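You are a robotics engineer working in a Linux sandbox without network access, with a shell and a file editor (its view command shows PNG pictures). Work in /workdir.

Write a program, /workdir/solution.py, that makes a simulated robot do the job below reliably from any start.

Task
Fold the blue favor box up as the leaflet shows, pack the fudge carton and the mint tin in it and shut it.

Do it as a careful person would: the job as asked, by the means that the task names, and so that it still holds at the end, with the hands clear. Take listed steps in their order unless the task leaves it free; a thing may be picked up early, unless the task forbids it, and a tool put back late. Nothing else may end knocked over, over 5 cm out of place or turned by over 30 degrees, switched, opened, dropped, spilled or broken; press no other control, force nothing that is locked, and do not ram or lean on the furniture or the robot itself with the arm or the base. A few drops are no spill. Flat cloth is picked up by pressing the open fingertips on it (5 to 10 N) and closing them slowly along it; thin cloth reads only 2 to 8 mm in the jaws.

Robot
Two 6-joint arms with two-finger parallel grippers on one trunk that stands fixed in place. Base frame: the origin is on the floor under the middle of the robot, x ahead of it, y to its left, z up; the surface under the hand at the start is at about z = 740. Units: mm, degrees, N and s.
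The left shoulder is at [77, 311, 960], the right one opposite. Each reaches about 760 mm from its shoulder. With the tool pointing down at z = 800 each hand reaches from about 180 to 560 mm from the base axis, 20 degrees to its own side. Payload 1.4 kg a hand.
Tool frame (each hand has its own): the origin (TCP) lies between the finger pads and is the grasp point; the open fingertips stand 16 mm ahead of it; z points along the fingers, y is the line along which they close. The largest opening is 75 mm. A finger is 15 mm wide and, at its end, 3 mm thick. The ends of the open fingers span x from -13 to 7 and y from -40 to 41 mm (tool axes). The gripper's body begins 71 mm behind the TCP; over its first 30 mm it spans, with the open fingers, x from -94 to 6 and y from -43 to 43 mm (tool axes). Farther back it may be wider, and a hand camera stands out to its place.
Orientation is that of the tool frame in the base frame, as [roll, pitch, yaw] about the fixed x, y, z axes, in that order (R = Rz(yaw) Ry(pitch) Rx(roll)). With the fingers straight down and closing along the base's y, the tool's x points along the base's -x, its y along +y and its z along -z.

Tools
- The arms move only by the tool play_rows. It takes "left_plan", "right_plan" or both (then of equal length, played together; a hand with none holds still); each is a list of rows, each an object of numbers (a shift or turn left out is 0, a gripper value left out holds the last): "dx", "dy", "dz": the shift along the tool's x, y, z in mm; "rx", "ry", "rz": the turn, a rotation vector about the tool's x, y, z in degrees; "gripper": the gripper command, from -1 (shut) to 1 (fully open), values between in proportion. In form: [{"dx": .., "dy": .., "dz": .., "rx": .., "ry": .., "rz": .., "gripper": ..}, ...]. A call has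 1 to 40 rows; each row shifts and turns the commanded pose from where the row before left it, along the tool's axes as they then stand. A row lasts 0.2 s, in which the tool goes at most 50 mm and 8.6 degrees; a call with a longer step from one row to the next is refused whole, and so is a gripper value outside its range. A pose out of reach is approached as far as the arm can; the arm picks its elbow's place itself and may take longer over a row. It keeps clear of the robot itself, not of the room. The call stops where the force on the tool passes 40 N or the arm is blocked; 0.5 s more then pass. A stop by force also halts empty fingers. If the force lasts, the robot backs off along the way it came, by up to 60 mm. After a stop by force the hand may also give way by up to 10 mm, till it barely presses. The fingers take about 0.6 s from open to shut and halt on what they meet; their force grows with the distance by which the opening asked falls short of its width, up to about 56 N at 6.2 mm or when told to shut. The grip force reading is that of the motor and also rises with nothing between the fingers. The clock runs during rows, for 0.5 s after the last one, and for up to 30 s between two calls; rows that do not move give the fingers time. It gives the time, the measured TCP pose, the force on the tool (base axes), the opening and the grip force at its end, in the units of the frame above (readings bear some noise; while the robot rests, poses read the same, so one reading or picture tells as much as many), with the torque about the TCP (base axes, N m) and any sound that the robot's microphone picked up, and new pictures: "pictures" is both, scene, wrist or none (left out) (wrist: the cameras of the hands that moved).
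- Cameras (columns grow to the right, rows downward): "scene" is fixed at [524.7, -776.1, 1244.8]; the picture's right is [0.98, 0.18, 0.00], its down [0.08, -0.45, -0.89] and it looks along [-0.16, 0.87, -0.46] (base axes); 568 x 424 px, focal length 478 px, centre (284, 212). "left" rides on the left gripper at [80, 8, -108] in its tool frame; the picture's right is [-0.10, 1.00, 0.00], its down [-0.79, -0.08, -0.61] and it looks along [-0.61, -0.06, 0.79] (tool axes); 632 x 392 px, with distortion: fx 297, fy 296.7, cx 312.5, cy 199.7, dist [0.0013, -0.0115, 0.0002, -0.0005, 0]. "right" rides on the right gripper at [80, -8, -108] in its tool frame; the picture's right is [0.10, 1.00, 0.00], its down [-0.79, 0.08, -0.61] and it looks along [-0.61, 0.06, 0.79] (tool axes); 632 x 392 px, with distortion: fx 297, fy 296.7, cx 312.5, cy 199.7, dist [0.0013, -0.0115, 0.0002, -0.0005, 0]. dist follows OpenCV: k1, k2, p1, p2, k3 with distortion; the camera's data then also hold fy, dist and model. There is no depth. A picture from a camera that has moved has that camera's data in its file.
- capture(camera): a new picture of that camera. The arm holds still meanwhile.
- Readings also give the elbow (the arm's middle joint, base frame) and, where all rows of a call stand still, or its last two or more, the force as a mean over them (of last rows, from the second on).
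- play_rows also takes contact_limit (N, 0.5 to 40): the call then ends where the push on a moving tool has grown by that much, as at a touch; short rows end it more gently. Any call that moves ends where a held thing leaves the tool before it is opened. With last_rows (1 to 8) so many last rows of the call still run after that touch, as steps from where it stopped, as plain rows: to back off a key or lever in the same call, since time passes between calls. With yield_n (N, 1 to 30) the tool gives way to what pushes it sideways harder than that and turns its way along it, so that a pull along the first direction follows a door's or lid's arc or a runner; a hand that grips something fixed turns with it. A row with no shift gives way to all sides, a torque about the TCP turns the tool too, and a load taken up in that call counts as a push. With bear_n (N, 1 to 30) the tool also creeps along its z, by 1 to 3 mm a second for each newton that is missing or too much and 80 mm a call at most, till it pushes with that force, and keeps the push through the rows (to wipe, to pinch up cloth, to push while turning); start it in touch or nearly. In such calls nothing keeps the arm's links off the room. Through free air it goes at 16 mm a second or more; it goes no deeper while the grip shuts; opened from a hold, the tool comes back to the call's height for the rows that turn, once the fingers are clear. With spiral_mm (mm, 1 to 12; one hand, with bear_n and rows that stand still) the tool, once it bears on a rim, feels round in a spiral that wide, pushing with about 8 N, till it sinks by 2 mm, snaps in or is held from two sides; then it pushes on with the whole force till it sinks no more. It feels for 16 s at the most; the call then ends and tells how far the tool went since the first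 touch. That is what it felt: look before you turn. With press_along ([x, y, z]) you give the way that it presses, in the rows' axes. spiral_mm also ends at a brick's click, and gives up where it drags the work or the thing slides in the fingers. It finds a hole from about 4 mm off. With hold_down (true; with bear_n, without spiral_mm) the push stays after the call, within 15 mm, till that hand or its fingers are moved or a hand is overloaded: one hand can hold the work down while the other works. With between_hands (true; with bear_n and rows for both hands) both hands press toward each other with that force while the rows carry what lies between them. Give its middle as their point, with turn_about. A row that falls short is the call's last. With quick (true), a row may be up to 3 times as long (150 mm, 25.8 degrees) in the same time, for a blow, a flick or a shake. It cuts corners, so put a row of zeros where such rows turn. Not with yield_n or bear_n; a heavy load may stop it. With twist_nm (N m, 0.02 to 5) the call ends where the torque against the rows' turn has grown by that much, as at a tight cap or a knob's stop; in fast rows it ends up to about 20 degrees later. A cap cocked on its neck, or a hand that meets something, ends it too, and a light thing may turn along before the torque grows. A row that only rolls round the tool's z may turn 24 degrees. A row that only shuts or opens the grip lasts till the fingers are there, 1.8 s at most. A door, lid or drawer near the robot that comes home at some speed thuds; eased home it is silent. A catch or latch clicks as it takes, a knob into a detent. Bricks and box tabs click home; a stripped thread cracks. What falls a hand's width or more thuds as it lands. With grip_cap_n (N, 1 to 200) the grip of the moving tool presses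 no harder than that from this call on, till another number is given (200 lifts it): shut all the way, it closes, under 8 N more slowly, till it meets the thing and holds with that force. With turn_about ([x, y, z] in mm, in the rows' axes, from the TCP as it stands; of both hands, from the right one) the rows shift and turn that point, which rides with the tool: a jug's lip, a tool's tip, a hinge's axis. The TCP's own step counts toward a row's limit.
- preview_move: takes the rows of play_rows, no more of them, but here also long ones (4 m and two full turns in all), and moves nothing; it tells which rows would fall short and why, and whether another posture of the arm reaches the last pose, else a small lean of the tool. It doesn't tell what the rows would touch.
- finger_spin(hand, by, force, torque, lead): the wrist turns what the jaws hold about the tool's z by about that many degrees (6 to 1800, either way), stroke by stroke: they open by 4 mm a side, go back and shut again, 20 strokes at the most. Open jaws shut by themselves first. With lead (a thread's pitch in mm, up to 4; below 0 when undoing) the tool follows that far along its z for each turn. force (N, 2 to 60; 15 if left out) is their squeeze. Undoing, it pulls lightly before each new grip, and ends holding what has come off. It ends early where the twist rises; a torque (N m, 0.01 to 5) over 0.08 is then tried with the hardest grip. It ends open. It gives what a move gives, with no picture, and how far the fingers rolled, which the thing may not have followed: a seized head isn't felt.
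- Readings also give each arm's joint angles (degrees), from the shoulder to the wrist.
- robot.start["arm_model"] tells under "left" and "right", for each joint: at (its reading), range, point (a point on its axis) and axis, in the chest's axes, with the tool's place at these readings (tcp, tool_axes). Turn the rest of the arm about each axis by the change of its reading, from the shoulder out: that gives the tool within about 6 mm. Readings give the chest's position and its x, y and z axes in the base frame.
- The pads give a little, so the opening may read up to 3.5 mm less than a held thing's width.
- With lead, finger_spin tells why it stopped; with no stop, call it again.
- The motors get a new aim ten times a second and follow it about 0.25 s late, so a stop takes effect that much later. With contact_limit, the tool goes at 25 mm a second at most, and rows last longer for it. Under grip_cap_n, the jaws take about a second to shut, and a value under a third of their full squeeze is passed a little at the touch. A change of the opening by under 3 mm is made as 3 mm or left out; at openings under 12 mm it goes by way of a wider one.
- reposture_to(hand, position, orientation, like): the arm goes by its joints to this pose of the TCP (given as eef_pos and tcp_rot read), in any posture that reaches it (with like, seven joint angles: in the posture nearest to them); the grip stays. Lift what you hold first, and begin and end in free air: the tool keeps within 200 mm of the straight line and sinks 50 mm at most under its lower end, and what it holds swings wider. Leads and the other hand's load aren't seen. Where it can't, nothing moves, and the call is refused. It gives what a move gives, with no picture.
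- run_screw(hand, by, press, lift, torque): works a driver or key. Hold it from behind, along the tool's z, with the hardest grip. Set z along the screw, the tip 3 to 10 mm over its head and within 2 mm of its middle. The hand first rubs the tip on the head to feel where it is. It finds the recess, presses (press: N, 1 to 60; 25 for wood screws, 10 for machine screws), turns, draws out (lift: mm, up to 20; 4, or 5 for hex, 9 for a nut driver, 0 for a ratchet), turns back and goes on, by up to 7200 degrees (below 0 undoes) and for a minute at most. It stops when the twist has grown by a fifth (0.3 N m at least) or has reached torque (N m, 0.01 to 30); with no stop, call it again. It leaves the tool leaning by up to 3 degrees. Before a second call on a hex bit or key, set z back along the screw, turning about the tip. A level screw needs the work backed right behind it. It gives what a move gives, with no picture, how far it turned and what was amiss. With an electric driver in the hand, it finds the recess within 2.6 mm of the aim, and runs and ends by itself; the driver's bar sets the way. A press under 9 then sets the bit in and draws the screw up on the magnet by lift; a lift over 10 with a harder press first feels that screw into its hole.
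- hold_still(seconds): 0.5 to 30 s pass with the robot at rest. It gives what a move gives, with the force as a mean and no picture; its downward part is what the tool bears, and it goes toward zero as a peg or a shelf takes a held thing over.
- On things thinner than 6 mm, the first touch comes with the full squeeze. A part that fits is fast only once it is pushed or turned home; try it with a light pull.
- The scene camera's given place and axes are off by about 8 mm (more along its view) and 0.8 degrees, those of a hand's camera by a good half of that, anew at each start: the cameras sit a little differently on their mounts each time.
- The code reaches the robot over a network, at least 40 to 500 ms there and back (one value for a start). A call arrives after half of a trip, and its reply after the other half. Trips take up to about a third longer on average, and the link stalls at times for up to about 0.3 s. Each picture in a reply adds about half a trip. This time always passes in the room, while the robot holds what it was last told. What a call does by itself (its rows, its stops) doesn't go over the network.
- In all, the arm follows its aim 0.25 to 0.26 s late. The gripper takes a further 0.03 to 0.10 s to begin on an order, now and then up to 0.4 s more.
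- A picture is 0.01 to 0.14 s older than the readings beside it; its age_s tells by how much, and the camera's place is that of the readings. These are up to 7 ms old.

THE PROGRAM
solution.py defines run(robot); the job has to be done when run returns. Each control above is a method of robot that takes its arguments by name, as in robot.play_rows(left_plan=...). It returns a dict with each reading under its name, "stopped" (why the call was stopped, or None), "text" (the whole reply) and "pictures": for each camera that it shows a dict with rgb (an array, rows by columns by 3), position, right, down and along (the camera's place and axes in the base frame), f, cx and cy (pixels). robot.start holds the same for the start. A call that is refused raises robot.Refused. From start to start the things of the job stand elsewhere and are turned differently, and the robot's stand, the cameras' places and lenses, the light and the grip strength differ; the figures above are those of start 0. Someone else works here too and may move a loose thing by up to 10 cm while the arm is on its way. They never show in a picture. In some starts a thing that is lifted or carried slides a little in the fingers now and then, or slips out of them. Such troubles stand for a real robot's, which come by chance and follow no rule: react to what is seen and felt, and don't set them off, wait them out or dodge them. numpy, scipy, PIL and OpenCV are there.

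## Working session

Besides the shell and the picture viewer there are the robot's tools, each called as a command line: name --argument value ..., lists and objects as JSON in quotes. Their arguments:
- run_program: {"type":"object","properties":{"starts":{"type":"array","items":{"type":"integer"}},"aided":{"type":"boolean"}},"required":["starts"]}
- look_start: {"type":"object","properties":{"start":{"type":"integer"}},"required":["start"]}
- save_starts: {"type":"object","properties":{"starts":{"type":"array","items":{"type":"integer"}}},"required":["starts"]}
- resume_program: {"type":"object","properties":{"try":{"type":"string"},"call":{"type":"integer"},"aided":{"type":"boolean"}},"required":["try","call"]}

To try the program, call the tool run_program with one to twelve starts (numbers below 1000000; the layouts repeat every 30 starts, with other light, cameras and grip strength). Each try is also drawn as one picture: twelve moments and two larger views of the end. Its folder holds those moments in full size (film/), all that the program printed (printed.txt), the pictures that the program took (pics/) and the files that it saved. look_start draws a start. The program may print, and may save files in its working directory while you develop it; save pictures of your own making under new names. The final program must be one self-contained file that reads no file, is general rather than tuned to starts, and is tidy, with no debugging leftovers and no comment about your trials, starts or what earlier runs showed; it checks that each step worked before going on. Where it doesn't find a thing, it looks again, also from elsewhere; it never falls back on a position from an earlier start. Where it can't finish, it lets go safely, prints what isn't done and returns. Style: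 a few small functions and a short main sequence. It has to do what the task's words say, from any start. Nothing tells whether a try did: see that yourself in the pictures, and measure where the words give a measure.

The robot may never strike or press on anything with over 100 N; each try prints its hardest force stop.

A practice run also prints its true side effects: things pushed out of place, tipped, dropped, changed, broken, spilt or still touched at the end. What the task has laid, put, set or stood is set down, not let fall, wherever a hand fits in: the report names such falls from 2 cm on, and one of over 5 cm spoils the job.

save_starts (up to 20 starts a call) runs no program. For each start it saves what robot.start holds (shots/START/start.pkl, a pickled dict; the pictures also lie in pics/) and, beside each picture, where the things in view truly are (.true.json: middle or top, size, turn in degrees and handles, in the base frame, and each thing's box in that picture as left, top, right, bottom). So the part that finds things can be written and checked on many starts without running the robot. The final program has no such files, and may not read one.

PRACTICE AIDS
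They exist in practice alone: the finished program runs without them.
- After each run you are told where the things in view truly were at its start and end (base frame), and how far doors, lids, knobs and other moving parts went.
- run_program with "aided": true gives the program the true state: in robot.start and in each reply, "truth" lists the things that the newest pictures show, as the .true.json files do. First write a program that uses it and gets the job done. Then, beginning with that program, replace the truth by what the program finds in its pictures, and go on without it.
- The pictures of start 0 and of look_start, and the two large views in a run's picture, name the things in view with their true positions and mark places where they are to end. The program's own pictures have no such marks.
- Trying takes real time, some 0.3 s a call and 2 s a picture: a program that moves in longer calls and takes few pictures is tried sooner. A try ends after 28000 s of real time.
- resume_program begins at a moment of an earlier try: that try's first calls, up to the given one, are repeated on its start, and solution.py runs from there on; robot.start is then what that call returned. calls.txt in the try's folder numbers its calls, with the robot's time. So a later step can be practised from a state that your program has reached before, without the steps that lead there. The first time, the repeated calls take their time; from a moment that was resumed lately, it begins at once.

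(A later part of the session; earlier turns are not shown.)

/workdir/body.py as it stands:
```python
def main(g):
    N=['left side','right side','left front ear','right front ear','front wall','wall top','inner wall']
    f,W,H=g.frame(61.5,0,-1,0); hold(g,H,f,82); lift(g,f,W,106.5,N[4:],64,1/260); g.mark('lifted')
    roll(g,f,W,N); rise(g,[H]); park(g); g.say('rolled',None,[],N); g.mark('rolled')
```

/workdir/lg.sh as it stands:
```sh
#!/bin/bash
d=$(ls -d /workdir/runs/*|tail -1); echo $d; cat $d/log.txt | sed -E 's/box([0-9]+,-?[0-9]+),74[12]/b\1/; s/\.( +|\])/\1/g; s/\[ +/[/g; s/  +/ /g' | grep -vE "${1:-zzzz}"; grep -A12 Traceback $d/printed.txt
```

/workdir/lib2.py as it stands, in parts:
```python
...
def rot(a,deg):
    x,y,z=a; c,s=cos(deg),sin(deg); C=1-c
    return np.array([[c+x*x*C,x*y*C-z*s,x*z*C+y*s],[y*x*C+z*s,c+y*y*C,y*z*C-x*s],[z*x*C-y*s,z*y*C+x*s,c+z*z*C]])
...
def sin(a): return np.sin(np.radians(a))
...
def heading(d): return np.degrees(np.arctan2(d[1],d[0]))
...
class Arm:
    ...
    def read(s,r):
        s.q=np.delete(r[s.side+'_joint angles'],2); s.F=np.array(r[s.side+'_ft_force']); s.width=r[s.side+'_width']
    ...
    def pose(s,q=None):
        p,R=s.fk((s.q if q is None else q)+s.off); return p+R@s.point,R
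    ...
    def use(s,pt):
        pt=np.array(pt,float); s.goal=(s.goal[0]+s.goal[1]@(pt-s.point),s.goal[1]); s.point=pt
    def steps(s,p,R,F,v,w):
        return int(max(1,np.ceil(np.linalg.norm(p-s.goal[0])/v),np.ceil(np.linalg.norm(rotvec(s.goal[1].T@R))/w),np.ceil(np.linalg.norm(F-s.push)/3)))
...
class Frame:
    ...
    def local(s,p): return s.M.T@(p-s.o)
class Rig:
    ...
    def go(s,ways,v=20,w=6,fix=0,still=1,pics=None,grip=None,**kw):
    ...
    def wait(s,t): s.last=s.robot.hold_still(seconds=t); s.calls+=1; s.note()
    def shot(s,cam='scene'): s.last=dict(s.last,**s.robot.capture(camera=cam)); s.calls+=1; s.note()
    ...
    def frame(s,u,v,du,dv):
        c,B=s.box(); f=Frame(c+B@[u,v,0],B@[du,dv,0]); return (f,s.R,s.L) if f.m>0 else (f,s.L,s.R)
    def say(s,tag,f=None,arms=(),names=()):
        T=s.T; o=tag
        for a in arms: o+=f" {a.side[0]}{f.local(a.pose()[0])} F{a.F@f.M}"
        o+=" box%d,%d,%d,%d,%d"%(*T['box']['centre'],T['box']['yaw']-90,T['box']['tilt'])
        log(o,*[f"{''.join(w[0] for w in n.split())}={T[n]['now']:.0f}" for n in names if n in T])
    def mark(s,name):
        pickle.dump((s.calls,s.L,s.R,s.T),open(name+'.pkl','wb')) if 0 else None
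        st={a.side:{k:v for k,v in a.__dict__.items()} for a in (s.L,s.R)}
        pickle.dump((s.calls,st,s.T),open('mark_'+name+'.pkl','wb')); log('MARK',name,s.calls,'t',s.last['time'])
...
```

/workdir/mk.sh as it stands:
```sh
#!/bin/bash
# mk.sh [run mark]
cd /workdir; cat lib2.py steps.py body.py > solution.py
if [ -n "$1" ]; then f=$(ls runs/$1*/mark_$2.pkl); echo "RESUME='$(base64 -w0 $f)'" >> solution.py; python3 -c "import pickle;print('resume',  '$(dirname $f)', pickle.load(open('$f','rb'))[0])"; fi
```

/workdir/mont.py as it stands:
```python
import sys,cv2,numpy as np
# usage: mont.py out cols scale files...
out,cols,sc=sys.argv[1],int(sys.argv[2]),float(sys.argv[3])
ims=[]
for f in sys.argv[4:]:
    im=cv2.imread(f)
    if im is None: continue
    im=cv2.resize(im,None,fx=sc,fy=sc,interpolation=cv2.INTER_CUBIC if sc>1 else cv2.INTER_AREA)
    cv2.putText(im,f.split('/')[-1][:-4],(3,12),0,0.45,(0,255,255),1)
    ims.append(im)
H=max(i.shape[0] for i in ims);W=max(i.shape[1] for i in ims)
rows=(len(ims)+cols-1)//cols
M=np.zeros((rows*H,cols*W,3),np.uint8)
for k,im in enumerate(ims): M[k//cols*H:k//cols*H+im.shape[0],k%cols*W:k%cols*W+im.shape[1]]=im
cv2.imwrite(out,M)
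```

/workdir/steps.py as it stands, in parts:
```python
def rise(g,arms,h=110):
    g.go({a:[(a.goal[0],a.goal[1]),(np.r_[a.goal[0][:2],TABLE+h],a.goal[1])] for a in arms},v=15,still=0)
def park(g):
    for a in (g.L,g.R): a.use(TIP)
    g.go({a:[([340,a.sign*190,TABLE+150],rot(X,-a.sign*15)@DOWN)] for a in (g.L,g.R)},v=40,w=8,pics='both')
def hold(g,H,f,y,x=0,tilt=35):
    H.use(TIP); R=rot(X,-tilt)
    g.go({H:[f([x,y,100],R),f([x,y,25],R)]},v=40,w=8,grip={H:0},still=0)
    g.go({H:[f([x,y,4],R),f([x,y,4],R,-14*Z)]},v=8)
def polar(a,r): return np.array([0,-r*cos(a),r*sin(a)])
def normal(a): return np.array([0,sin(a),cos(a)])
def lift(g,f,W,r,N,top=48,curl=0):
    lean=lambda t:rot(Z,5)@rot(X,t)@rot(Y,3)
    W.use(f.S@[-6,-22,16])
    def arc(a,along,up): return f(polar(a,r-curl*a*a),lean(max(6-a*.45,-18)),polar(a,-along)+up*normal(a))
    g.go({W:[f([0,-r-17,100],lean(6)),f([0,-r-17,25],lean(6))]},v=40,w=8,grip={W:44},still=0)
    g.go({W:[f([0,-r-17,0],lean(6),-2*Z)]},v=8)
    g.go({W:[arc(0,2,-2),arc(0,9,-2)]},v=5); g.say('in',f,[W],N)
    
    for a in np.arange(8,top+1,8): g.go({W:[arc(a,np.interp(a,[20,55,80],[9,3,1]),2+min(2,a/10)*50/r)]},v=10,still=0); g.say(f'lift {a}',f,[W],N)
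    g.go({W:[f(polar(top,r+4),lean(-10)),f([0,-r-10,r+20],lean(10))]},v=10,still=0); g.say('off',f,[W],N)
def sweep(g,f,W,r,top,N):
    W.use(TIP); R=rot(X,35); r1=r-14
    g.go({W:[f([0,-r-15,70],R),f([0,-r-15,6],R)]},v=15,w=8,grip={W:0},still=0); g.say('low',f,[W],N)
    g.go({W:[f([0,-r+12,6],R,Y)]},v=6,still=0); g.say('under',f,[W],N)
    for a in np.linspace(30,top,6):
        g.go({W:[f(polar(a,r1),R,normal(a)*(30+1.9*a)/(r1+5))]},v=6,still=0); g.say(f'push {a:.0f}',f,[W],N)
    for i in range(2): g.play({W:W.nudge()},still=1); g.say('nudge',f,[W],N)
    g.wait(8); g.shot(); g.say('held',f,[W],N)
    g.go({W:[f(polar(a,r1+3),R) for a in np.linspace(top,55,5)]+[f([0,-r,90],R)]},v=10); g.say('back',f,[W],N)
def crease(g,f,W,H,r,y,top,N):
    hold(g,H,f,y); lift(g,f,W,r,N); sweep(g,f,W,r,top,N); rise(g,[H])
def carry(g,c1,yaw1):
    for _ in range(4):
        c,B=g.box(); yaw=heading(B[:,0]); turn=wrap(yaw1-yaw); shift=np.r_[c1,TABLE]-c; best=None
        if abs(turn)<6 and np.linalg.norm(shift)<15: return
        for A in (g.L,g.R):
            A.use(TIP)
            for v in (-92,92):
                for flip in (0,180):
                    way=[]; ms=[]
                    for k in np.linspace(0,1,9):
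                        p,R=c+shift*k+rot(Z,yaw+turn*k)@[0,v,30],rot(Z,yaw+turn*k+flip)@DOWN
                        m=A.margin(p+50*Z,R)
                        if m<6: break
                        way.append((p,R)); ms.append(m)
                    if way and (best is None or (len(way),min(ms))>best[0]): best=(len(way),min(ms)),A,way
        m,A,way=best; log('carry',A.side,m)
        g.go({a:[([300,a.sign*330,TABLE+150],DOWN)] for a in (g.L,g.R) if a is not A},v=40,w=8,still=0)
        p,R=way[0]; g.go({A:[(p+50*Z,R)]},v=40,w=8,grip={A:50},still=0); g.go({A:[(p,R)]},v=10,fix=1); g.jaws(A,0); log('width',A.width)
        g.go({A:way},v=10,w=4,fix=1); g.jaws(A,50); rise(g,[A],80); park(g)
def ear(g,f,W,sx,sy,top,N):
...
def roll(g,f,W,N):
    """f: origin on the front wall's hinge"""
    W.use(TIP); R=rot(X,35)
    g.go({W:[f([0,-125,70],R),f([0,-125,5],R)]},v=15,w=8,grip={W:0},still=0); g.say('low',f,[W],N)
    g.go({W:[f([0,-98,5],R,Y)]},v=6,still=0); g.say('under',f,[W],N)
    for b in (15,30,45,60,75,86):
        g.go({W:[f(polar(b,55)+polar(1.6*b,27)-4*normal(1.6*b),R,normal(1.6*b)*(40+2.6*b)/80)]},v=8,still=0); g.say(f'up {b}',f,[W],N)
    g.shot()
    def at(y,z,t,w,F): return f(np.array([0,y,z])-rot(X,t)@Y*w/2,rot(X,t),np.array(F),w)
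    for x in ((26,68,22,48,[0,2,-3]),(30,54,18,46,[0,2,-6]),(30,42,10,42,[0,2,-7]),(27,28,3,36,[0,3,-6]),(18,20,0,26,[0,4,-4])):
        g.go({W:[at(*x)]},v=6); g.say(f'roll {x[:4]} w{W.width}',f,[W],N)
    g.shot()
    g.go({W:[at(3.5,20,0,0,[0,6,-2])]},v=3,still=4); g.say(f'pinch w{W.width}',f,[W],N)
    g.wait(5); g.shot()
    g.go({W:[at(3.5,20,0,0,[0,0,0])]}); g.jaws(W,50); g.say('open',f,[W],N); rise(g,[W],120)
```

resume_program --try "runs/033_start0" --call 92 --aided true

```text
start 0: the program ran to its end; ended at 263 s after 37 calls; force stops 0; side effects: none; picture: runs/035_start0/film.png
truly, at the start (base frame, mm): blue favor box middle [403.0, -22.0, 741.0], turned 106.0 degrees; fudge carton middle [449.0, 230.0, 749.0], turned -125.0 degrees; blue favor box inside top [401.0, -22.0, 743.0], turned 106.0 degrees; mint tin middle [407.0, -253.0, 749.0], turned -165.0 degrees; blue favor box left lid wing middle [264.0, -165.0, 741.0], turned to 0.0 degrees (shut 90.0, open 0.0); blue favor box left back ear middle [349.0, -153.0, 741.0], turned to 0.0 degrees (shut 90.0, open 0.0); blue favor box lid middle [240.0, -67.0, 741.0], turned to -0.0 degrees (shut 90.0, open 0.0); blue favor box back wall middle [319.0, -45.0, 741.0], turned to -0.0 degrees (shut 90.0, open 0.0); blue favor box left side middle [433.0, -130.0, 741.0], turned to -0.0 degrees (shut 90.0, open 0.0); blue favor box lid flap middle [165.0, -88.0, 741.0], turned to -0.0 degrees (shut 90.0, open 0.0); blue favor box right lid wing middle [210.0, 29.0, 741.0], turned to 0.0 degrees (shut 90.0, open 0.0); blue favor box left front ear middle [517.0, -106.0, 741.0], turned to -0.0 degrees (shut 90.0, open 0.0); blue favor box right back ear middle [289.0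, 63.0, 741.0], turned to 0.0 degrees (shut 90.0, open 0.0); blue favor box front wall middle [487.0, 1.0, 741.0], turned to -0.0 degrees (shut 90.0, open 0.0); blue favor box right side middle [373.0, 86.0, 741.0], turned to -0.0 degrees (shut 90.0, open 0.0); blue favor box wall top middle [515.0, 9.0, 741.0], turned to -0.0 degrees (shut 90.0, open 0.0)
truly, at the end (base frame, mm): blue favor box middle [347.0, 82.0, 742.0], turned 180.0 degrees; fudge carton middle [425.0, 273.0, 749.0], turned 177.0 degrees; blue favor box inside top [347.0, 80.0, 743.0], turned 180.0 degrees; mint tin middle [407.0, -253.0, 749.0], turned -165.0 degrees; blue favor box right front ear middle [287.0, 149.0, 769.0], turned to 73.3 degrees (shut 90.0, open 0.0); blue favor box left front ear middle [406.0, 148.0, 768.0], turned to 73.8 degrees (shut 90.0, open 0.0); blue favor box wall top middle [347.0, 198.0, 742.0], turned to 5.0 degrees (shut 90.0, open 0.0); blue favor box lid flap middle [347.0, -165.0, 742.0], turned to -0.0 degrees (shut 90.0, open 0.0); blue favor box inner wall middle [347.0, 226.0, 744.0], turned to 0.3 degrees (shut 90.0, open 0.0); blue favor box front wall middle [347.0, 169.0, 742.0], turned to -0.0 degrees (shut 90.0, open 0.0); blue favor box lid middle [347.0, -87.0, 742.0], turned to 0.1 degrees (shut 90.0, open 0.0); blue favor box right side middle [259.0, 82.0, 767.0], turned to 86.4 degrees (shut 90.0, open 0.0); blue favor box left side middle [434.0, 82.0, 767.0], turned to 87.8 degrees (shut 90.0, open 0.0); blue favor box right lid wing middle [246.0, -90.0, 742.0], turned to 0.1 degrees (shut 90.0, open 0.0); blue favor box left lid wing middle [447.0, -90.0, 742.0], turned to 0.1 degrees (shut 90.0, open 0.0); blue favor box back wall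 middle [347.0, -5.0, 741.0], turned to 0.0 degrees (shut 90.0, open 0.0)
truly, parts that move: blue favor box left lid wing turns from 90 (shut) to 0 (open) degrees: 0 at the start, 0 to 0.1 on the way, 0.1 at the end; blue favor box left back ear turns from 90 (shut) to 0 (open) degrees: 0 at the start, -14.5 to 0 on the way, -14.4 at the end; blue favor box lid turns from 90 (shut) to 0 (open) degrees: -0 at the start, -0 to 0.2 on the way, 0.1 at the end; blue favor box back wall turns from 90 (shut) to 0 (open) degrees: -0 at the start, -0 to 0.1 on the way, 0 at the end; blue favor box left side turns from 90 (shut) to 0 (open) degrees: -0 at the start, -0 to 87.8 on the way, 87.8 at the end; blue favor box lid flap turns from 90 (shut) to 0 (open) degrees: -0 at the start, -0 to -0 on the way, -0 at the end; blue favor box right lid wing turns from 90 (shut) to 0 (open) degrees: 0 at the start, 0 to 0.1 on the way, 0.1 at the end; blue favor box left front ear turns from 90 (shut) to 0 (open) degrees: -0 at the start, -0 to 73.8 on the way, 73.8 at the end
```

```bash
cd /workdir && ./lg.sh
```

```text
/workdir/runs/035_start0
in l[-3 -104 -1] F[-5 -9 6] b346,83,-270,0 fw=0 wt=-0 iw=-0
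lift 8 l[-3 -101 17] F[-1 -9 -2] b347,83,-270,0 fw=5 wt=4 iw=4
lift 16 l[-3 -97 31] F[-1 -8 -2] b347,82,-270,0 fw=8 wt=10 iw=9
lift 24 l[-3 -92 42] F[0 -9 -2] b347,82,-270,0 fw=10 wt=14 iw=13
lift 32 l[4 -64 53] F[1 1 -2] b347,82,-270,0 fw=0 wt=3 iw=-2
lift 40 l[11 -41 57] F[-5 -3 0] b347,82,-270,0 fw=0 wt=3 iw=-2
lift 48 l[9 -36 64] F[-5 -4 0] b347,82,-270,0 fw=0 wt=3 iw=-2
lift 56 l[10 -29 71] F[-4 -4 -0] b347,82,-270,0 fw=0 wt=3 iw=-2
lift 64 l[6 -19 73] F[-4 -4 1] b347,82,-270,0 fw=0 wt=3 iw=-2
off l[-1 -119 123] F[5 2 0] b347,82,-270,0 fw=0 wt=3 iw=-2
MARK lifted 106 t 224.9
low l[-4 -125 3] F[-0 0 3] b347,82,-270,0 ls=88 rs=86 lfe=74 rfe=73 fw=0 wt=3 iw=-2
under l[-3 -109 0] F[3 -9 -3] b347,82,-270,0 ls=88 rs=86 lfe=74 rfe=73 fw=-0 wt=2 iw=-2
up 15 l[-3 -105 14] F[2 -12 -2] b347,82,-270,0 ls=88 rs=86 lfe=74 rfe=73 fw=-0 wt=10 iw=4
up 30 l[-4 -66 47] F[3 -2 -3] b347,82,90,0 ls=88 rs=86 lfe=74 rfe=73 fw=-0 wt=5 iw=0
up 45 l[0 -45 67] F[0 -1 -3] b347,82,90,0 ls=88 rs=86 lfe=74 rfe=73 fw=-0 wt=5 iw=0
up 60 l[6 -22 79] F[2 -1 -2] b347,82,90,0 ls=88 rs=86 lfe=74 rfe=73 fw=-0 wt=5 iw=0
up 75 l[-2 1 77] F[6 -2 -2] b347,82,90,0 ls=88 rs=86 lfe=74 rfe=73 fw=-0 wt=5 iw=0
up 86 l[-4 16 70] F[0 -1 2] b347,82,90,0 ls=88 rs=86 lfe=74 rfe=73 fw=-0 wt=5 iw=0
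roll (26, 68, 22, 48) w48.0 l[-1 6 55] F[-4 -2 1] b347,82,90,0 ls=88 rs=86 lfe=74 rfe=73 fw=-0 wt=5 iw=0
roll (30, 54, 18, 46) w44.9 l[2 7 37] F[-5 -3 2] b347,82,90,0 ls=88 rs=86 lfe=74 rfe=73 fw=-0 wt=5 iw=0
roll (30, 42, 10, 42) w42.0 l[-0 9 27] F[-5 -3 1] b347,82,90,0 ls=88 rs=86 lfe=74 rfe=73 fw=-0 wt=5 iw=0
roll (27, 28, 3, 36) w36.0 l[2 19 18] F[-5 -3 0] b347,82,90,0 ls=88 rs=86 lfe=74 rfe=73 fw=-0 wt=5 iw=0
roll (18, 20, 0, 26) w26.0 l[6 23 15] F[-5 -4 2] b347,82,90,0 ls=88 rs=86 lfe=74 rfe=73 fw=-0 wt=5 iw=0
pinch w0.0 l[6 23 15] F[1 0 1] b347,82,90,0 ls=88 rs=86 lfe=74 rfe=73 fw=-0 wt=5 iw=0
open l[-6 -2 12] F[-1 1 1] b347,82,90,0 ls=88 rs=86 lfe=74 rfe=73 fw=-0 wt=5 iw=0
rolled b347,82,90,0 ls=88 rs=86 lfe=74 rfe=73 fw=-0 wt=5 iw=0
MARK rolled 129 t 262.4
```

```bash
cd /workdir
python3 - <<'E'
s=open('/workdir/steps.py').read()
s=s.replace("lean(max(6-a*.45,-18))","lean(6-a*(.85 if curl else .45))")
s=s.replace("np.interp(a,[20,55,80],[9,3,1])","np.interp(a,[20,55,80],[9,5,1])")
open('/workdir/steps.py','w').write(s)
E
sed -i 's/N\[4:\],64,/N[4:],48,/' body.py; ./mk.sh 033 ears
```

```text
resume runs/033_start0 92
```

resume_program --try "runs/033_start0" --call 92 --aided true

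```text
start 0: the program ran to its end; ended at 261 s after 35 calls; force stops 0; side effects: none; picture: runs/036_start0/film.png
truly, at the start (base frame, mm): blue favor box middle [403.0, -22.0, 741.0], turned 106.0 degrees; fudge carton middle [449.0, 230.0, 749.0], turned -125.0 degrees; blue favor box inside top [401.0, -22.0, 743.0], turned 106.0 degrees; mint tin middle [407.0, -253.0, 749.0], turned -165.0 degrees; blue favor box left lid wing middle [264.0, -165.0, 741.0], turned to 0.0 degrees (shut 90.0, open 0.0); blue favor box left back ear middle [349.0, -153.0, 741.0], turned to 0.0 degrees (shut 90.0, open 0.0); blue favor box lid middle [240.0, -67.0, 741.0], turned to -0.0 degrees (shut 90.0, open 0.0); blue favor box back wall middle [319.0, -45.0, 741.0], turned to -0.0 degrees (shut 90.0, open 0.0); blue favor box left side middle [433.0, -130.0, 741.0], turned to -0.0 degrees (shut 90.0, open 0.0); blue favor box lid flap middle [165.0, -88.0, 741.0], turned to -0.0 degrees (shut 90.0, open 0.0); blue favor box right lid wing middle [210.0, 29.0, 741.0], turned to 0.0 degrees (shut 90.0, open 0.0); blue favor box left front ear middle [517.0, -106.0, 741.0], turned to -0.0 degrees (shut 90.0, open 0.0); blue favor box right back ear middle [289.0, 63.0, 741.0], turned to 0.0 degrees (shut 90.0, open 0.0); blue favor box front wall middle [487.0, 1.0, 741.0], turned to -0.0 degrees (shut 90.0, open 0.0); blue favor box right side middle [373.0, 86.0, 741.0], turned to -0.0 degrees (shut 90.0, open 0.0); blue favor box wall top middle [515.0, 9.0, 741.0], turned to -0.0 degrees (shut 90.0, open 0.0)
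truly, at the end (base frame, mm): blue favor box middle [347.0, 82.0, 741.0], turned -180.0 degrees; fudge carton middle [425.0, 273.0, 749.0], turned 177.0 degrees; blue favor box inside top [347.0, 80.0, 743.0], turned -180.0 degrees; mint tin middle [407.0, -253.0, 749.0], turned -165.0 degrees; blue favor box inner wall middle [347.0, 156.0, 801.0], turned to 73.1 degrees (shut 90.0, open 0.0); blue favor box wall top middle [347.0, 177.0, 784.0], turned to 24.3 degrees (shut 90.0, open 0.0); blue favor box front wall middle [347.0, 160.0, 761.0], turned to 50.7 degrees (shut 90.0, open 0.0); blue favor box right front ear middle [287.0, 143.0, 769.0], turned to 83.6 degrees (shut 90.0, open 0.0); blue favor box left front ear middle [405.0, 143.0, 768.0], turned to 85.0 degrees (shut 90.0, open 0.0); blue favor box lid flap middle [347.0, -165.0, 742.0], turned to -0.0 degrees (shut 90.0, open 0.0); blue favor box lid middle [347.0, -88.0, 742.0], turned to -0.0 degrees (shut 90.0, open 0.0); blue favor box right side middle [258.0, 82.0, 767.0], turned to 85.5 degrees (shut 90.0, open 0.0); blue favor box left side middle [434.0, 82.0, 767.0], turned to 87.2 degrees (shut 90.0, open 0.0); blue favor box right lid wing middle [246.0, -91.0, 742.0], turned to 0.1 degrees (shut 90.0, open 0.0); blue favor box left lid wing middle [448.0, -90.0, 742.0], turned to 0.1 degrees (shut 90.0, open 0.0); blue favor box back wall middle [347.0, -6.0, 742.0], turned to 0.0 degrees (shut 90.0, open 0.0)
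truly, parts that move: blue favor box left lid wing turns from 90 (shut) to 0 (open) degrees: 0 at the start, 0 to 0.1 on the way, 0.1 at the end; blue favor box left back ear turns from 90 (shut) to 0 (open) degrees: 0 at the start, -15 to 0 on the way, -15 at the end; blue favor box lid turns from 90 (shut) to 0 (open) degrees: -0 at the start, -0 to 0.2 on the way, -0 at the end; blue favor box back wall turns from 90 (shut) to 0 (open) degrees: -0 at the start, -0 to 0.1 on the way, 0 at the end; blue favor box left side turns from 90 (shut) to 0 (open) degrees: -0 at the start, -0 to 87.8 on the way, 87.2 at the end; blue favor box lid flap turns from 90 (shut) to 0 (open) degrees: -0 at the start, -0 to -0 on the way, -0 at the end; blue favor box right lid wing turns from 90 (shut) to 0 (open) degrees: 0 at the start, 0 to 0.1 on the way, 0.1 at the end; blue favor box left front ear turns from 90 (shut) to 0 (open) degrees: -0 at the start, -0 to 104.2 on the way, 85 at the end
```

```bash
cd /workdir && ./lg.sh
```

```text
/workdir/runs/036_start0
in l[-3 -103 -1] F[-4 -10 5] b346,83,-270,0 fw=0 wt=-0 iw=-0
lift 8 l[-2 -102 17] F[0 -10 -2] b347,82,-270,0 fw=5 wt=4 iw=4
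lift 16 l[-2 -97 29] F[-1 -8 -3] b347,82,-270,0 fw=7 wt=9 iw=9
lift 24 l[-2 -90 41] F[-5 -11 2] b347,82,-270,0 fw=10 wt=14 iw=14
lift 32 l[1 -72 50] F[-4 -4 1] b347,82,-270,0 fw=0 wt=6 iw=-2
lift 40 l[13 -35 47] F[-4 -4 1] b347,82,-270,0 fw=0 wt=6 iw=-2
lift 48 l[16 -39 56] F[-3 -8 1] b347,82,-270,0 fw=0 wt=6 iw=-2
off l[2 -118 127] F[0 -0 -3] b347,82,-270,0 fw=0 wt=6 iw=-2
MARK lifted 104 t 223.2
low l[-5 -125 3] F[0 2 3] b347,82,-270,0 ls=87 rs=86 lfe=74 rfe=73 fw=0 wt=6 iw=-2
under l[-4 -108 2] F[2 -8 -2] b347,82,-270,0 ls=87 rs=86 lfe=74 rfe=73 fw=-0 wt=6 iw=-1
up 15 l[-5 -105 14] F[3 -12 -2] b347,82,-270,0 ls=87 rs=86 lfe=74 rfe=73 fw=-0 wt=13 iw=4
up 30 l[-5 -90 40] F[3 -9 1] b347,82,-270,0 ls=87 rs=86 lfe=74 rfe=73 fw=0 wt=34 iw=14
up 45 l[-5 -55 62] F[-0 -4 -4] b347,82,-270,0 ls=85 rs=85 lfe=74 rfe=73 fw=25 wt=47 iw=11
up 60 l[-1 -30 76] F[1 -4 -2] b347,82,-270,0 ls=80 rs=80 lfe=78 rfe=77 fw=47 wt=46 iw=10
up 75 l[-2 -6 76] F[5 -3 -0] b347,82,-270,0 ls=78 rs=77 lfe=85 rfe=84 fw=72 wt=37 iw=6
up 86 l[-2 13 74] F[-0 -2 6] b347,82,-270,0 ls=78 rs=77 lfe=90 rfe=91 fw=87 wt=36 iw=6
roll (26, 68, 22, 48) w47.9 l[-2 6 62] F[-4 -4 5] b347,82,-270,0 ls=79 rs=79 lfe=102 rfe=102 fw=92 wt=45 iw=11
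roll (30, 54, 18, 46) w44.9 l[-2 11 54] F[-5 -6 12] b347,82,-270,0 ls=81 rs=81 lfe=104 rfe=104 fw=92 wt=48 iw=27
roll (30, 42, 10, 42) w41.9 l[-3 12 52] F[-3 -6 16] b347,82,-270,0 ls=81 rs=81 lfe=103 rfe=103 fw=92 wt=41 iw=48
roll (27, 28, 3, 36) w35.4 l[-2 15 51] F[-4 -8 21] b347,82,-270,0 ls=82 rs=82 lfe=101 rfe=101 fw=92 wt=42 iw=54
roll (18, 20, 0, 26) w27.4 l[-3 16 48] F[-4 -7 21] b347,82,-270,0 ls=83 rs=83 lfe=97 rfe=97 fw=91 wt=28 iw=81
pinch w11.6 l[-3 9 47] F[3 -5 23] b347,82,-270,0 ls=85 rs=85 lfe=91 rfe=91 fw=90 wt=31 iw=116
open l[-8 -1 22] F[0 1 4] b347,82,-270,0 ls=87 rs=87 lfe=90 rfe=90 fw=89 wt=39 iw=115
rolled b347,82,-270,0 ls=87 rs=86 lfe=85 rfe=84 fw=51 wt=24 iw=73
MARK rolled 127 t 260.7
```

```bash
cd /workdir
python3 - <<'E'
s=open('/workdir/steps.py').read()
a=s.index('def lift'); b=s.index('def sweep')
s=s[:a]+'''def lift(g,f,W,r,N,tops=(48,),curl=0,push=9):
    lean=lambda t:rot(Z,5)@rot(X,t)@rot(Y,3)
    W.use(f.S@[-6,-22,16])
    def arc(a,along,up): return f(polar(a,r-curl*a*a),lean(max(-20,6-a*(.7 if curl else .45))),polar(a,-along)+up*normal(a))
    g.go({W:[f([0,-r-17,100],lean(6)),f([0,-r-17,25],lean(6))]},v=40,w=8,grip={W:44},still=0)
    for top in tops:
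        g.go({W:[f([0,-r-17,0],lean(6),-2*Z)]},v=8)
        g.go({W:[arc(0,2,-2),arc(0,push,-2)]},v=5); g.say('in',f,[W],N)
        for a in np.arange(8,top+1,8): g.go({W:[arc(a,np.interp(a,[20,55,80],[push,4,1]),(2+min(2,a/10))*50/r)]},v=10,still=0); g.say(f'lift {a}',f,[W],N)
        g.wait(4)
        g.go({W:[f(polar(top,r+4),lean(-10)),f([0,-r-15,r*sin(top)+10],lean(6))]},v=10,still=0); g.say('off',f,[W],N)
'''+s[b:]
s=s.replace("normal(a)*(30+1.9*a)/(r1+5))","normal(a)*((30+1.9*a)/(r1+5)+extra*(a>140)))").replace("def sweep(g,f,W,r,top,N):","def sweep(g,f,W,r,top,N,extra=6):").replace("r1=r-14","r1=r-12")
open('/workdir/steps.py','w').write(s)
E
cat > body.py <<'E'
def main(g):
    N=['left side','right side','left front ear','right front ear','front wall','wall top','inner wall']
    crease(g,*g.frame(0,-86.5,0,1),51.3,112,156,N[:4]); park(g); g.mark('side1')
    crease(g,*g.frame(0,86.5,0,-1),51.3,106,156,N[:4]); park(g); g.say('end',None,[],N); g.mark('side2')
    carry(g,(345,80),90); g.say('carried',None,[],N); g.mark('carried')
    f,W,H=g.frame(0,0,-1,0); hold(g,H,f,90); ear(g,f,W,1,-1,150,N[:4]); ear(g,f,W,-1,-1,150,N[:4]); rise(g,[H]); park(g); g.say('ears',None,[],N); g.mark('ears')
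    f,W,H=g.frame(61.5,0,-1,0); hold(g,H,f,82); lift(g,f,W,106.5,N[4:],(24,56),1/260,7); g.mark('lifted')
    roll(g,f,W,N); rise(g,[H]); park(g); g.say('rolled',None,[],N); g.mark('rolled')
E
./mk.sh
```

```text
(no output)
```

run_program --starts '[0]' --aided true

```text
start 0: the program ran to its end; ended at 90 s after 49 calls; force stops 1, the hardest at 41 N; side effects: fv box is still touched; fv box left side is still touched; picture: runs/037_start0/film.png
truly, at the start (base frame, mm): blue favor box middle [403.0, -22.0, 741.0], turned 106.0 degrees; fudge carton middle [449.0, 230.0, 749.0], turned -125.0 degrees; blue favor box inside top [401.0, -22.0, 743.0], turned 106.0 degrees; mint tin middle [407.0, -253.0, 749.0], turned -165.0 degrees; blue favor box left lid wing middle [264.0, -165.0, 741.0], turned to 0.0 degrees (shut 90.0, open 0.0); blue favor box left back ear middle [349.0, -153.0, 741.0], turned to 0.0 degrees (shut 90.0, open 0.0); blue favor box lid middle [240.0, -67.0, 741.0], turned to -0.0 degrees (shut 90.0, open 0.0); blue favor box back wall middle [319.0, -45.0, 741.0], turned to -0.0 degrees (shut 90.0, open 0.0); blue favor box left side middle [433.0, -130.0, 741.0], turned to -0.0 degrees (shut 90.0, open 0.0); blue favor box lid flap middle [165.0, -88.0, 741.0], turned to -0.0 degrees (shut 90.0, open 0.0); blue favor box right lid wing middle [210.0, 29.0, 741.0], turned to 0.0 degrees (shut 90.0, open 0.0); blue favor box left front ear middle [517.0, -106.0, 741.0], turned to -0.0 degrees (shut 90.0, open 0.0); blue favor box right back ear middle [289.0, 63.0, 741.0], turned to 0.0 degrees (shut 90.0, open 0.0); blue favor box front wall middle [487.0, 1.0, 741.0], turned to -0.0 degrees (shut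 90.0, open 0.0); blue favor box right side middle [373.0, 86.0, 741.0], turned to -0.0 degrees (shut 90.0, open 0.0); blue favor box wall top middle [515.0, 9.0, 741.0], turned to -0.0 degrees (shut 90.0, open 0.0)
truly, at the end (base frame, mm): blue favor box middle [411.0, -45.0, 741.0], turned 107.0 degrees; fudge carton middle [449.0, 230.0, 749.0], turned -125.0 degrees; blue favor box inside top [409.0, -45.0, 743.0], turned 107.0 degrees; mint tin middle [407.0, -253.0, 749.0], turned -165.0 degrees; blue favor box right side middle [378.0, 62.0, 748.0], turned to 13.8 degrees (shut 90.0, open 0.0); blue favor box left side middle [436.0, -128.0, 767.0], turned to 89.0 degrees (shut 90.0, open 0.0); blue favor box front wall middle [494.0, -19.0, 742.0], turned to 0.5 degrees (shut 90.0, open 0.0); blue favor box right front ear middle [462.0, 87.0, 748.0], turned to 0.5 degrees (shut 90.0, open 0.0); blue favor box back wall middle [327.0, -70.0, 742.0], turned to 0.1 degrees (shut 90.0, open 0.0); blue favor box right back ear middle [295.0, 37.0, 748.0], turned to 0.1 degrees (shut 90.0, open 0.0); blue favor box left front ear middle [520.0, -119.0, 767.0], turned to -33.4 degrees (shut 90.0, open 0.0); blue favor box left back ear middle [365.0, -169.0, 767.0], turned to -41.0 degrees (shut 90.0, open 0.0); blue favor box wall top middle [522.0, -11.0, 742.0], turned to -0.0 degrees (shut 90.0, open 0.0); blue favor box inner wall middle [549.0, -2.0, 742.0], turned to -0.0 degrees (shut 90.0, open 0.0); blue favor box lid middle [249.0, -94.0, 742.0], turned to -0.2 degrees (shut 90.0, open 0.0); blue favor box right lid wing middle [217.0, 1.0, 742.0], turned to -0.0 degrees (shut 90.0, open 0.0)
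truly, parts that move: blue favor box left lid wing turns from 90 (shut) to 0 (open) degrees: 0 at the start, 0 to 0 on the way, -0 at the end; blue favor box left back ear turns from 90 (shut) to 0 (open) degrees: 0 at the start, -73.1 to 0 on the way, -41 at the end; blue favor box lid turns from 90 (shut) to 0 (open) degrees: -0 at the start, -0.2 to -0 on the way, -0.2 at the end; blue favor box back wall turns from 90 (shut) to 0 (open) degrees: -0 at the start, -0.4 to 0.2 on the way, 0.1 at the end; blue favor box left side turns from 90 (shut) to 0 (open) degrees: -0 at the start, -0 to 159.2 on the way, 89 at the end; blue favor box lid flap turns from 90 (shut) to 0 (open) degrees: -0 at the start, -0 to -0 on the way, -0 at the end; blue favor box right lid wing turns from 90 (shut) to 0 (open) degrees: 0 at the start, 0 to 0 on the way, -0 at the end; blue favor box left front ear turns from 90 (shut) to 0 (open) degrees: -0 at the start, -69 to -0 on the way, -33.4 at the end
```

```bash
cd /workdir && ./lg.sh '^(push [3589]|push 1[03]|low|under|in |width|lift.*ls=|ear [0-9]|carry)'
```

```text
/workdir/runs/037_start0
off r[-2 -69 41] F[7 2 -3] b403,-23,15,0 ls=12 rs=0 lfe=-0 rfe=0
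push 156 r[-3 32 19] F[1 -9 17] b403,-23,15,0 ls=145 rs=0 lfe=-20 rfe=-0
nudge r[-3 34 15] F[-6 -7 16] b403,-23,15,0 ls=150 rs=0 lfe=-40 rfe=-0
nudge r[-3 37 11] F[-2 -9 14] b403,-23,15,0 ls=159 rs=0 lfe=-69 rfe=-0
held r[-3 38 11] F[-2 -8 16] b403,-23,15,0 ls=159 rs=0 lfe=-69 rfe=-0
back r[-1 -50 85] F[-2 1 -4] b403,-23,15,0 ls=95 rs=0 lfe=-39 rfe=-0
MARK side1 28 t 56.1
off l[-1 -71 45] F[4 4 -2] b404,-24,16,0 ls=91 rs=12 lfe=-29 rfe=1
FAILED STOP stopped in row 3 (left hand): the force on the tool passed its limit at 41 N (the readings are from after the stop); the commanded pose is now the measured one
```

```bash
cd /workdir && ./lg.sh '^(push [3589]|push 1[03])' | cut -c1-90; python3 mont.py v/m.png 2 1 runs/037_start0/film/1[01]_*.png
```

```text
/workdir/runs/037_start0
in r[1 -48 -3] F[-3 -9 3] b403,-23,15,0 ls=0 rs=0 lfe=-0 rfe=0
lift 8 r[1 -47 4] F[3 -9 -4] b403,-23,15,0 ls=5 rs=0 lfe=-0 rfe=0
lift 16 r[1 -46 9] F[-0 -9 -4] b403,-23,15,0 ls=10 rs=0 lfe=-0 rfe=0
lift 24 r[0 -45 13] F[-0 -10 -4] b403,-23,15,0 ls=15 rs=0 lfe=-0 rfe=0
lift 32 r[1 -43 21] F[-1 -9 -4] b403,-23,15,0 ls=24 rs=0 lfe=-0 rfe=0
lift 40 r[1 -37 30] F[-7 -9 0] b403,-23,15,0 ls=38 rs=0 lfe=-0 rfe=0
lift 48 r[2 1 29] F[-8 -2 1] b403,-23,15,0 ls=12 rs=0 lfe=-0 rfe=0
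off r[-2 -69 41] F[7 2 -3] b403,-23,15,0 ls=12 rs=0 lfe=-0 rfe=0
low r[0 -69 4] F[1 0 4] b403,-23,15,0 ls=12 rs=0 lfe=-0 rfe=0
under r[-2 -50 -0] F[7 -8 -1] b403,-23,15,0 ls=12 rs=0 lfe=-0 rfe=0
push 156 r[-3 32 19] F[1 -9 17] b403,-23,15,0 ls=145 rs=0 lfe=-20 rfe=-0
nudge r[-3 34 15] F[-6 -7 16] b403,-23,15,0 ls=150 rs=0 lfe=-40 rfe=-0
nudge r[-3 37 11] F[-2 -9 14] b403,-23,15,0 ls=159 rs=0 lfe=-69 rfe=-0
held r[-3 38 11] F[-2 -8 16] b403,-23,15,0 ls=159 rs=0 lfe=-69 rfe=-0
back r[-1 -50 85] F[-2 1 -4] b403,-23,15,0 ls=95 rs=0 lfe=-39 rfe=-0
MARK side1 28 t 56.1
in l[-2 -45 -0] F[-5 -10 4] b403,-24,16,0 ls=91 rs=-0 lfe=-29 rfe=1
lift 8 l[-2 -44 6] F[-4 -13 1] b403,-24,16,0 ls=91 rs=5 lfe=-29 rfe=1
lift 16 l[-2 -43 12] F[-5 -14 -1] b403,-24,16,0 ls=91 rs=13 lfe=-29 rfe=1
lift 24 l[-2 -41 17] F[-5 -15 0] b404,-24,16,0 ls=91 rs=19 lfe=-29 rfe=1
lift 32 l[-2 -40 23] F[-6 -14 1] b404,-24,16,0 ls=91 rs=26 lfe=-29 rfe=1
lift 40 l[-3 -37 29] F[-5 -14 2] b404,-24,16,0 ls=91 rs=35 lfe=-29 rfe=1
lift 48 l[8 7 36] F[-4 -5 2] b404,-24,16,0 ls=91 rs=12 lfe=-29 rfe=1
off l[-1 -71 45] F[4 4 -2] b404,-24,16,0 ls=91 rs=12 lfe=-29 rfe=1
low l[-5 -69 2] F[0 2 4] b404,-24,16,0 ls=91 rs=12 lfe=-28 rfe=1
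under l[4 -48 1] F[-4 -7 3] b404,-24,16,0 ls=91 rs=5 lfe=-28 rfe=1
FAILED STOP stopped in row 3 (left hand): the force on the tool passed its limit at 41 N (
```

View /workdir/v/m.png

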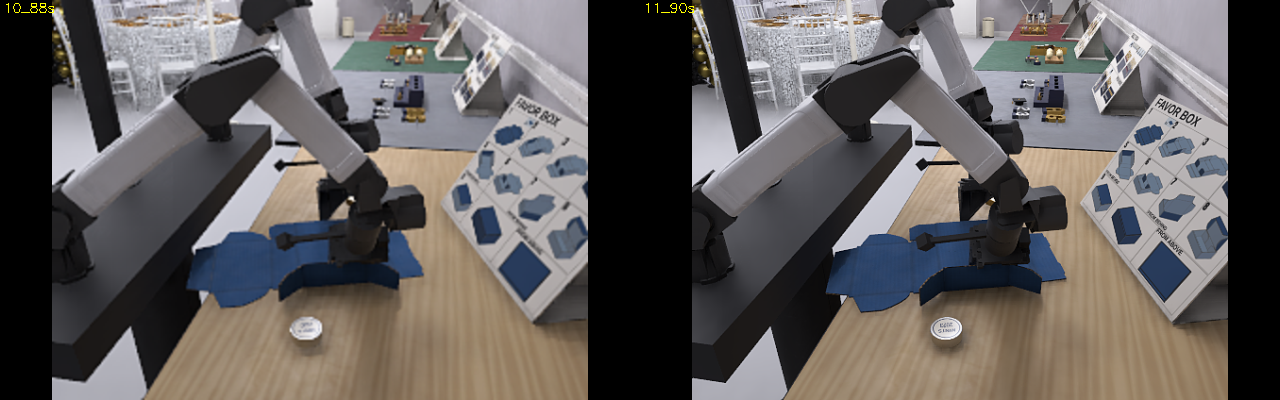

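```bash
cd /workdir && ./lg.sh | tail -9| cut -c1-100;  ./lg.sh | sed -n 11,18p| cut -c1-100
```

```text
off l[-1 -71 45] F[4 4 -2] b404,-24,16,0 ls=91 rs=12 lfe=-29 rfe=1
low l[-5 -69 2] F[0 2 4] b404,-24,16,0 ls=91 rs=12 lfe=-28 rfe=1
under l[4 -48 1] F[-4 -7 3] b404,-24,16,0 ls=91 rs=5 lfe=-28 rfe=1
push 30 l[4 -46 14] F[1 -7 -4] b404,-24,16,0 ls=91 rs=17 lfe=-28 rfe=1
push 55 l[3 -41 25] F[1 -10 -2] b404,-25,16,0 ls=90 rs=31 lfe=-28 rfe=1
push 80 l[3 -34 29] F[0 -15 2] b405,-28,16,0 ls=90 rs=35 lfe=-30 rfe=1
push 106 l[1 -27 22] F[-4 -21 10] b407,-34,17,0 ls=89 rs=32 lfe=-33 rfe=1
push 131 l[-0 -32 1] F[-4 -23 12] b407,-35,17,0 ls=89 rs=8 lfe=-33 rfe=1
FAILED STOP stopped in row 3 (left hand): the force on the tool passed its limit at 41 N (the readin
under r[-2 -50 -0] F[7 -8 -1] b403,-23,15,0 ls=12 rs=0 lfe=-0 rfe=0
push 30 r[-4 -45 14] F[4 -7 -3] b403,-23,15,0 ls=28 rs=0 lfe=-0 rfe=-0
push 55 r[-3 -25 35] F[6 -5 -1] b403,-23,15,0 ls=61 rs=0 lfe=-0 rfe=-0
push 80 r[-1 -1 35] F[8 -5 -3] b403,-23,15,0 ls=94 rs=0 lfe=-0 rfe=-0
push 106 r[-2 18 33] F[7 -4 -1] b403,-23,15,0 ls=123 rs=0 lfe=-0 rfe=-0
push 131 r[-3 28 25] F[2 -6 6] b403,-23,15,0 ls=137 rs=0 lfe=-3 rfe=-0
push 156 r[-3 32 19] F[1 -9 17] b403,-23,15,0 ls=145 rs=0 lfe=-20 rfe=-0
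nudge r[-3 34 15] F[-6 -7 16] b403,-23,15,0 ls=150 rs=0 lfe=-40 rfe=-0
```

```bash
cd /workdir
python3 - <<'E'
s=open('/workdir/steps.py').read()
a=s.index('def lift'); b=s.index('def carry')
s=s[:a]+'''def lean(t): return rot(Z,5)@rot(X,t)@rot(Y,3)
def meet(g,f,W,r,push):
    g.go({W:[f([0,-r-17,20],lean(6)),f([0,-r-17,0],lean(6),-2*Z)]},v=10)
    g.go({W:[f([0,-r,0],lean(6),[0,2,-2]),f([0,-r,0],lean(6),[0,push,-2])]},v=5)
def nip(g,f,W,r,N,top=36,curl=0):
    W.use(f.S@[-6,-22,16])
    g.go({W:[f([0,-r-17,100],lean(6))]},v=40,w=8,grip={W:44},still=0)
    meet(g,f,W,r,10); g.say('in',f,[W],N)
    g.go({W:[f(polar(a,r-curl*a*a),lean(6-a*(.7 if curl else .45)),polar(a,-10)+(2+a/10)*50/r*normal(a)) for a in np.linspace(top/4,top,4)]},v=10,still=8); g.say('nip',f,[W],N)
    g.go({W:[f(polar(top,r+4),lean(-5)),f([0,-r-17,25],lean(6))]},v=10,still=0); g.say('off',f,[W],N)
def sweep(g,f,W,r,top,N,extra=0):
    meet(g,f,W,r,6); g.say('in',f,[W],N); d=11
    def at(a,more=0):
        return f(polar(a,r)-d*Z if a<90 else polar(a,r-d),lean(np.interp(a,[60,150],[4,28])),polar(a,-np.interp(a,[30,75],[6,0]))+normal(a)*((30+1.7*a)/(r if a<90 else r-d)+more))
    for a in np.linspace(25,top,7): g.go({W:[at(a-8),at(a)]},v=8,still=0); g.say(f'push {a:.0f}',f,[W],N)
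    for more in np.arange(1.5,12,1.5):
        p=f.local(W.pose()[0])
        if heading([-p[1],p[2]])%360>top-1: break
        g.go({W:[at(top,more)]}); g.say('more',f,[W],N)
    g.wait(8); g.shot(); g.say('held',f,[W],N)
    g.go({W:[f(polar(a,r-d+3),lean(20)) for a in np.linspace(top,55,5)]+[f([0,-r,90],lean(20))]},v=10); g.say('back',f,[W],N)
def crease(g,f,W,H,r,y,top,N):
    hold(g,H,f,y); nip(g,f,W,r,N); sweep(g,f,W,r,top,N); rise(g,[H])
def raise_chain(g,f,W,N):
    r=106.5; nip(g,f,W,r,N,26,1/260); meet(g,f,W,r,6); g.say('in',f,[W],N)
    for a in (12,24,36,48,60,72,84): g.go({W:[f(polar(a,r-a*a/300)-5*Z,lean(6-min(a,30)*.3),polar(a,-np.interp(a,[15,45],[6,0]))+normal(a)*(1+a/30))]},v=10,still=0); g.say(f'chain {a}',f,[W],N)
    g.go({W:[f(polar(50,r+10),lean(10)),f([0,-125,70],lean(20))]},v=12,still=0); g.say('off',f,[W],N)
'''+s[b:]
s=s.replace("""    g.go({W:[f([0,-125,70],R),f([0,-125,5],R)]},v=15,w=8,grip={W:0},still=0); g.say('low',f,[W],N)
    g.go({W:[f([0,-98,5],R,Y)]},v=6,still=0); g.say('under',f,[W],N)
    for b in (15,30,45,60,75,86):""","""    g.go({W:[f([0,-125,70],R),f([0,-115,20],R)]},v=15,w=8,grip={W:0},still=0); g.say('low',f,[W],N)
    for b in (20,32,45,60,75,86):""")
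open('/workdir/steps.py','w').write(s)
E
cat > body.py <<'E'
def main(g):
    N=['left side','right side','left front ear','right front ear','front wall','wall top','inner wall']
    f,W,H=g.frame(0,0,-1,0); hold(g,H,f,90); ear(g,f,W,1,-1,150,N[:4]); ear(g,f,W,-1,-1,150,N[:4]); rise(g,[H]); park(g); g.say('ears',None,[],N); g.mark('ears')
    f,W,H=g.frame(61.5,0,-1,0); hold(g,H,f,82); raise_chain(g,f,W,N[4:]); g.mark('lifted')
    roll(g,f,W,N); rise(g,[H]); park(g); g.say('rolled',None,[],N); g.mark('rolled')
E
./mk.sh 033 carried
```

```text
resume runs/033_start0 64
```

resume_program --try "runs/033_start0" --call 64 --aided true

```text
start 0: the program ran to its end; ended at 274 s after 67 calls; force stops 0; side effects: none; picture: runs/038_start0/film.png
truly, at the start (base frame, mm): blue favor box middle [403.0, -22.0, 741.0], turned 106.0 degrees; fudge carton middle [449.0, 230.0, 749.0], turned -125.0 degrees; blue favor box inside top [401.0, -22.0, 743.0], turned 106.0 degrees; mint tin middle [407.0, -253.0, 749.0], turned -165.0 degrees; blue favor box left lid wing middle [264.0, -165.0, 741.0], turned to 0.0 degrees (shut 90.0, open 0.0); blue favor box left back ear middle [349.0, -153.0, 741.0], turned to 0.0 degrees (shut 90.0, open 0.0); blue favor box lid middle [240.0, -67.0, 741.0], turned to -0.0 degrees (shut 90.0, open 0.0); blue favor box back wall middle [319.0, -45.0, 741.0], turned to -0.0 degrees (shut 90.0, open 0.0); blue favor box left side middle [433.0, -130.0, 741.0], turned to -0.0 degrees (shut 90.0, open 0.0); blue favor box lid flap middle [165.0, -88.0, 741.0], turned to -0.0 degrees (shut 90.0, open 0.0); blue favor box right lid wing middle [210.0, 29.0, 741.0], turned to 0.0 degrees (shut 90.0, open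 0.0); blue favor box left front ear middle [517.0, -106.0, 741.0], turned to -0.0 degrees (shut 90.0, open 0.0); blue favor box right back ear middle [289.0, 63.0, 741.0], turned to 0.0 degrees (shut 90.0, open 0.0); blue favor box front wall middle [487.0, 1.0, 741.0], turned to -0.0 degrees (shut 90.0, open 0.0); blue favor box right side middle [373.0, 86.0, 741.0], turned to -0.0 degrees (shut 90.0, open 0.0); blue favor box wall top middle [515.0, 9.0, 741.0], turned to -0.0 degrees (shut 90.0, open 0.0)
truly, at the end (base frame, mm): blue favor box middle [346.0, 80.0, 741.0], turned -180.0 degrees; fudge carton middle [424.0, 273.0, 749.0], turned 177.0 degrees; blue favor box inside top [346.0, 79.0, 743.0], turned -180.0 degrees; mint tin middle [407.0, -253.0, 749.0], turned -165.0 degrees; blue favor box inner wall middle [346.0, 174.0, 789.0], turned to 1.5 degrees (shut 90.0, open 0.0); blue favor box wall top middle [346.0, 188.0, 764.0], turned to 93.8 degrees (shut 90.0, open 0.0); blue favor box right front ear middle [284.0, 139.0, 772.0], turned to 88.8 degrees (shut 90.0, open 0.0); blue favor box front wall middle [346.0, 166.0, 751.0], turned to 22.3 degrees (shut 90.0, open 0.0); blue favor box left front ear middle [408.0, 139.0, 772.0], turned to 89.5 degrees (shut 90.0, open 0.0); blue favor box lid flap middle [347.0, -166.0, 742.0], turned to -0.0 degrees (shut 90.0, open 0.0); blue favor box lid middle [347.0, -89.0, 742.0], turned to -0.1 degrees (shut 90.0, open 0.0); blue favor box right side middle [255.0, 80.0, 767.0], turned to 79.5 degrees (shut 90.0, open 0.0); blue favor box left side middle [437.0, 81.0, 767.0], turned to 80.4 degrees (shut 90.0, open 0.0); blue favor box right lid wing middle [246.0, -92.0, 742.0], turned to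 0.2 degrees (shut 90.0, open 0.0); blue favor box left lid wing middle [448.0, -92.0, 742.0], turned to 0.2 degrees (shut 90.0, open 0.0); blue favor box back wall middle [347.0, -7.0, 742.0], turned to 0.1 degrees (shut 90.0, open 0.0)
truly, parts that move: blue favor box left lid wing turns from 90 (shut) to 0 (open) degrees: 0 at the start, 0 to 0.3 on the way, 0.2 at the end; blue favor box left back ear turns from 90 (shut) to 0 (open) degrees: 0 at the start, -31.2 to 0 on the way, -14.1 at the end; blue favor box lid turns from 90 (shut) to 0 (open) degrees: -0 at the start, -0.1 to 0.2 on the way, -0.1 at the end; blue favor box back wall turns from 90 (shut) to 0 (open) degrees: -0 at the start, -0.2 to 1.5 on the way, 0.1 at the end; blue favor box left side turns from 90 (shut) to 0 (open) degrees: -0 at the start, -0 to 147.6 on the way, 80.4 at the end; blue favor box lid flap turns from 90 (shut) to 0 (open) degrees: -0 at the start, -0 to -0 on the way, -0 at the end; blue favor box right lid wing turns from 90 (shut) to 0 (open) degrees: 0 at the start, 0 to 0.2 on the way, 0.2 at the end; blue favor box left front ear turns from 90 (shut) to 0 (open) degrees: -0 at the start, -31.2 to 150.7 on the way, 89.5 at the end
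```

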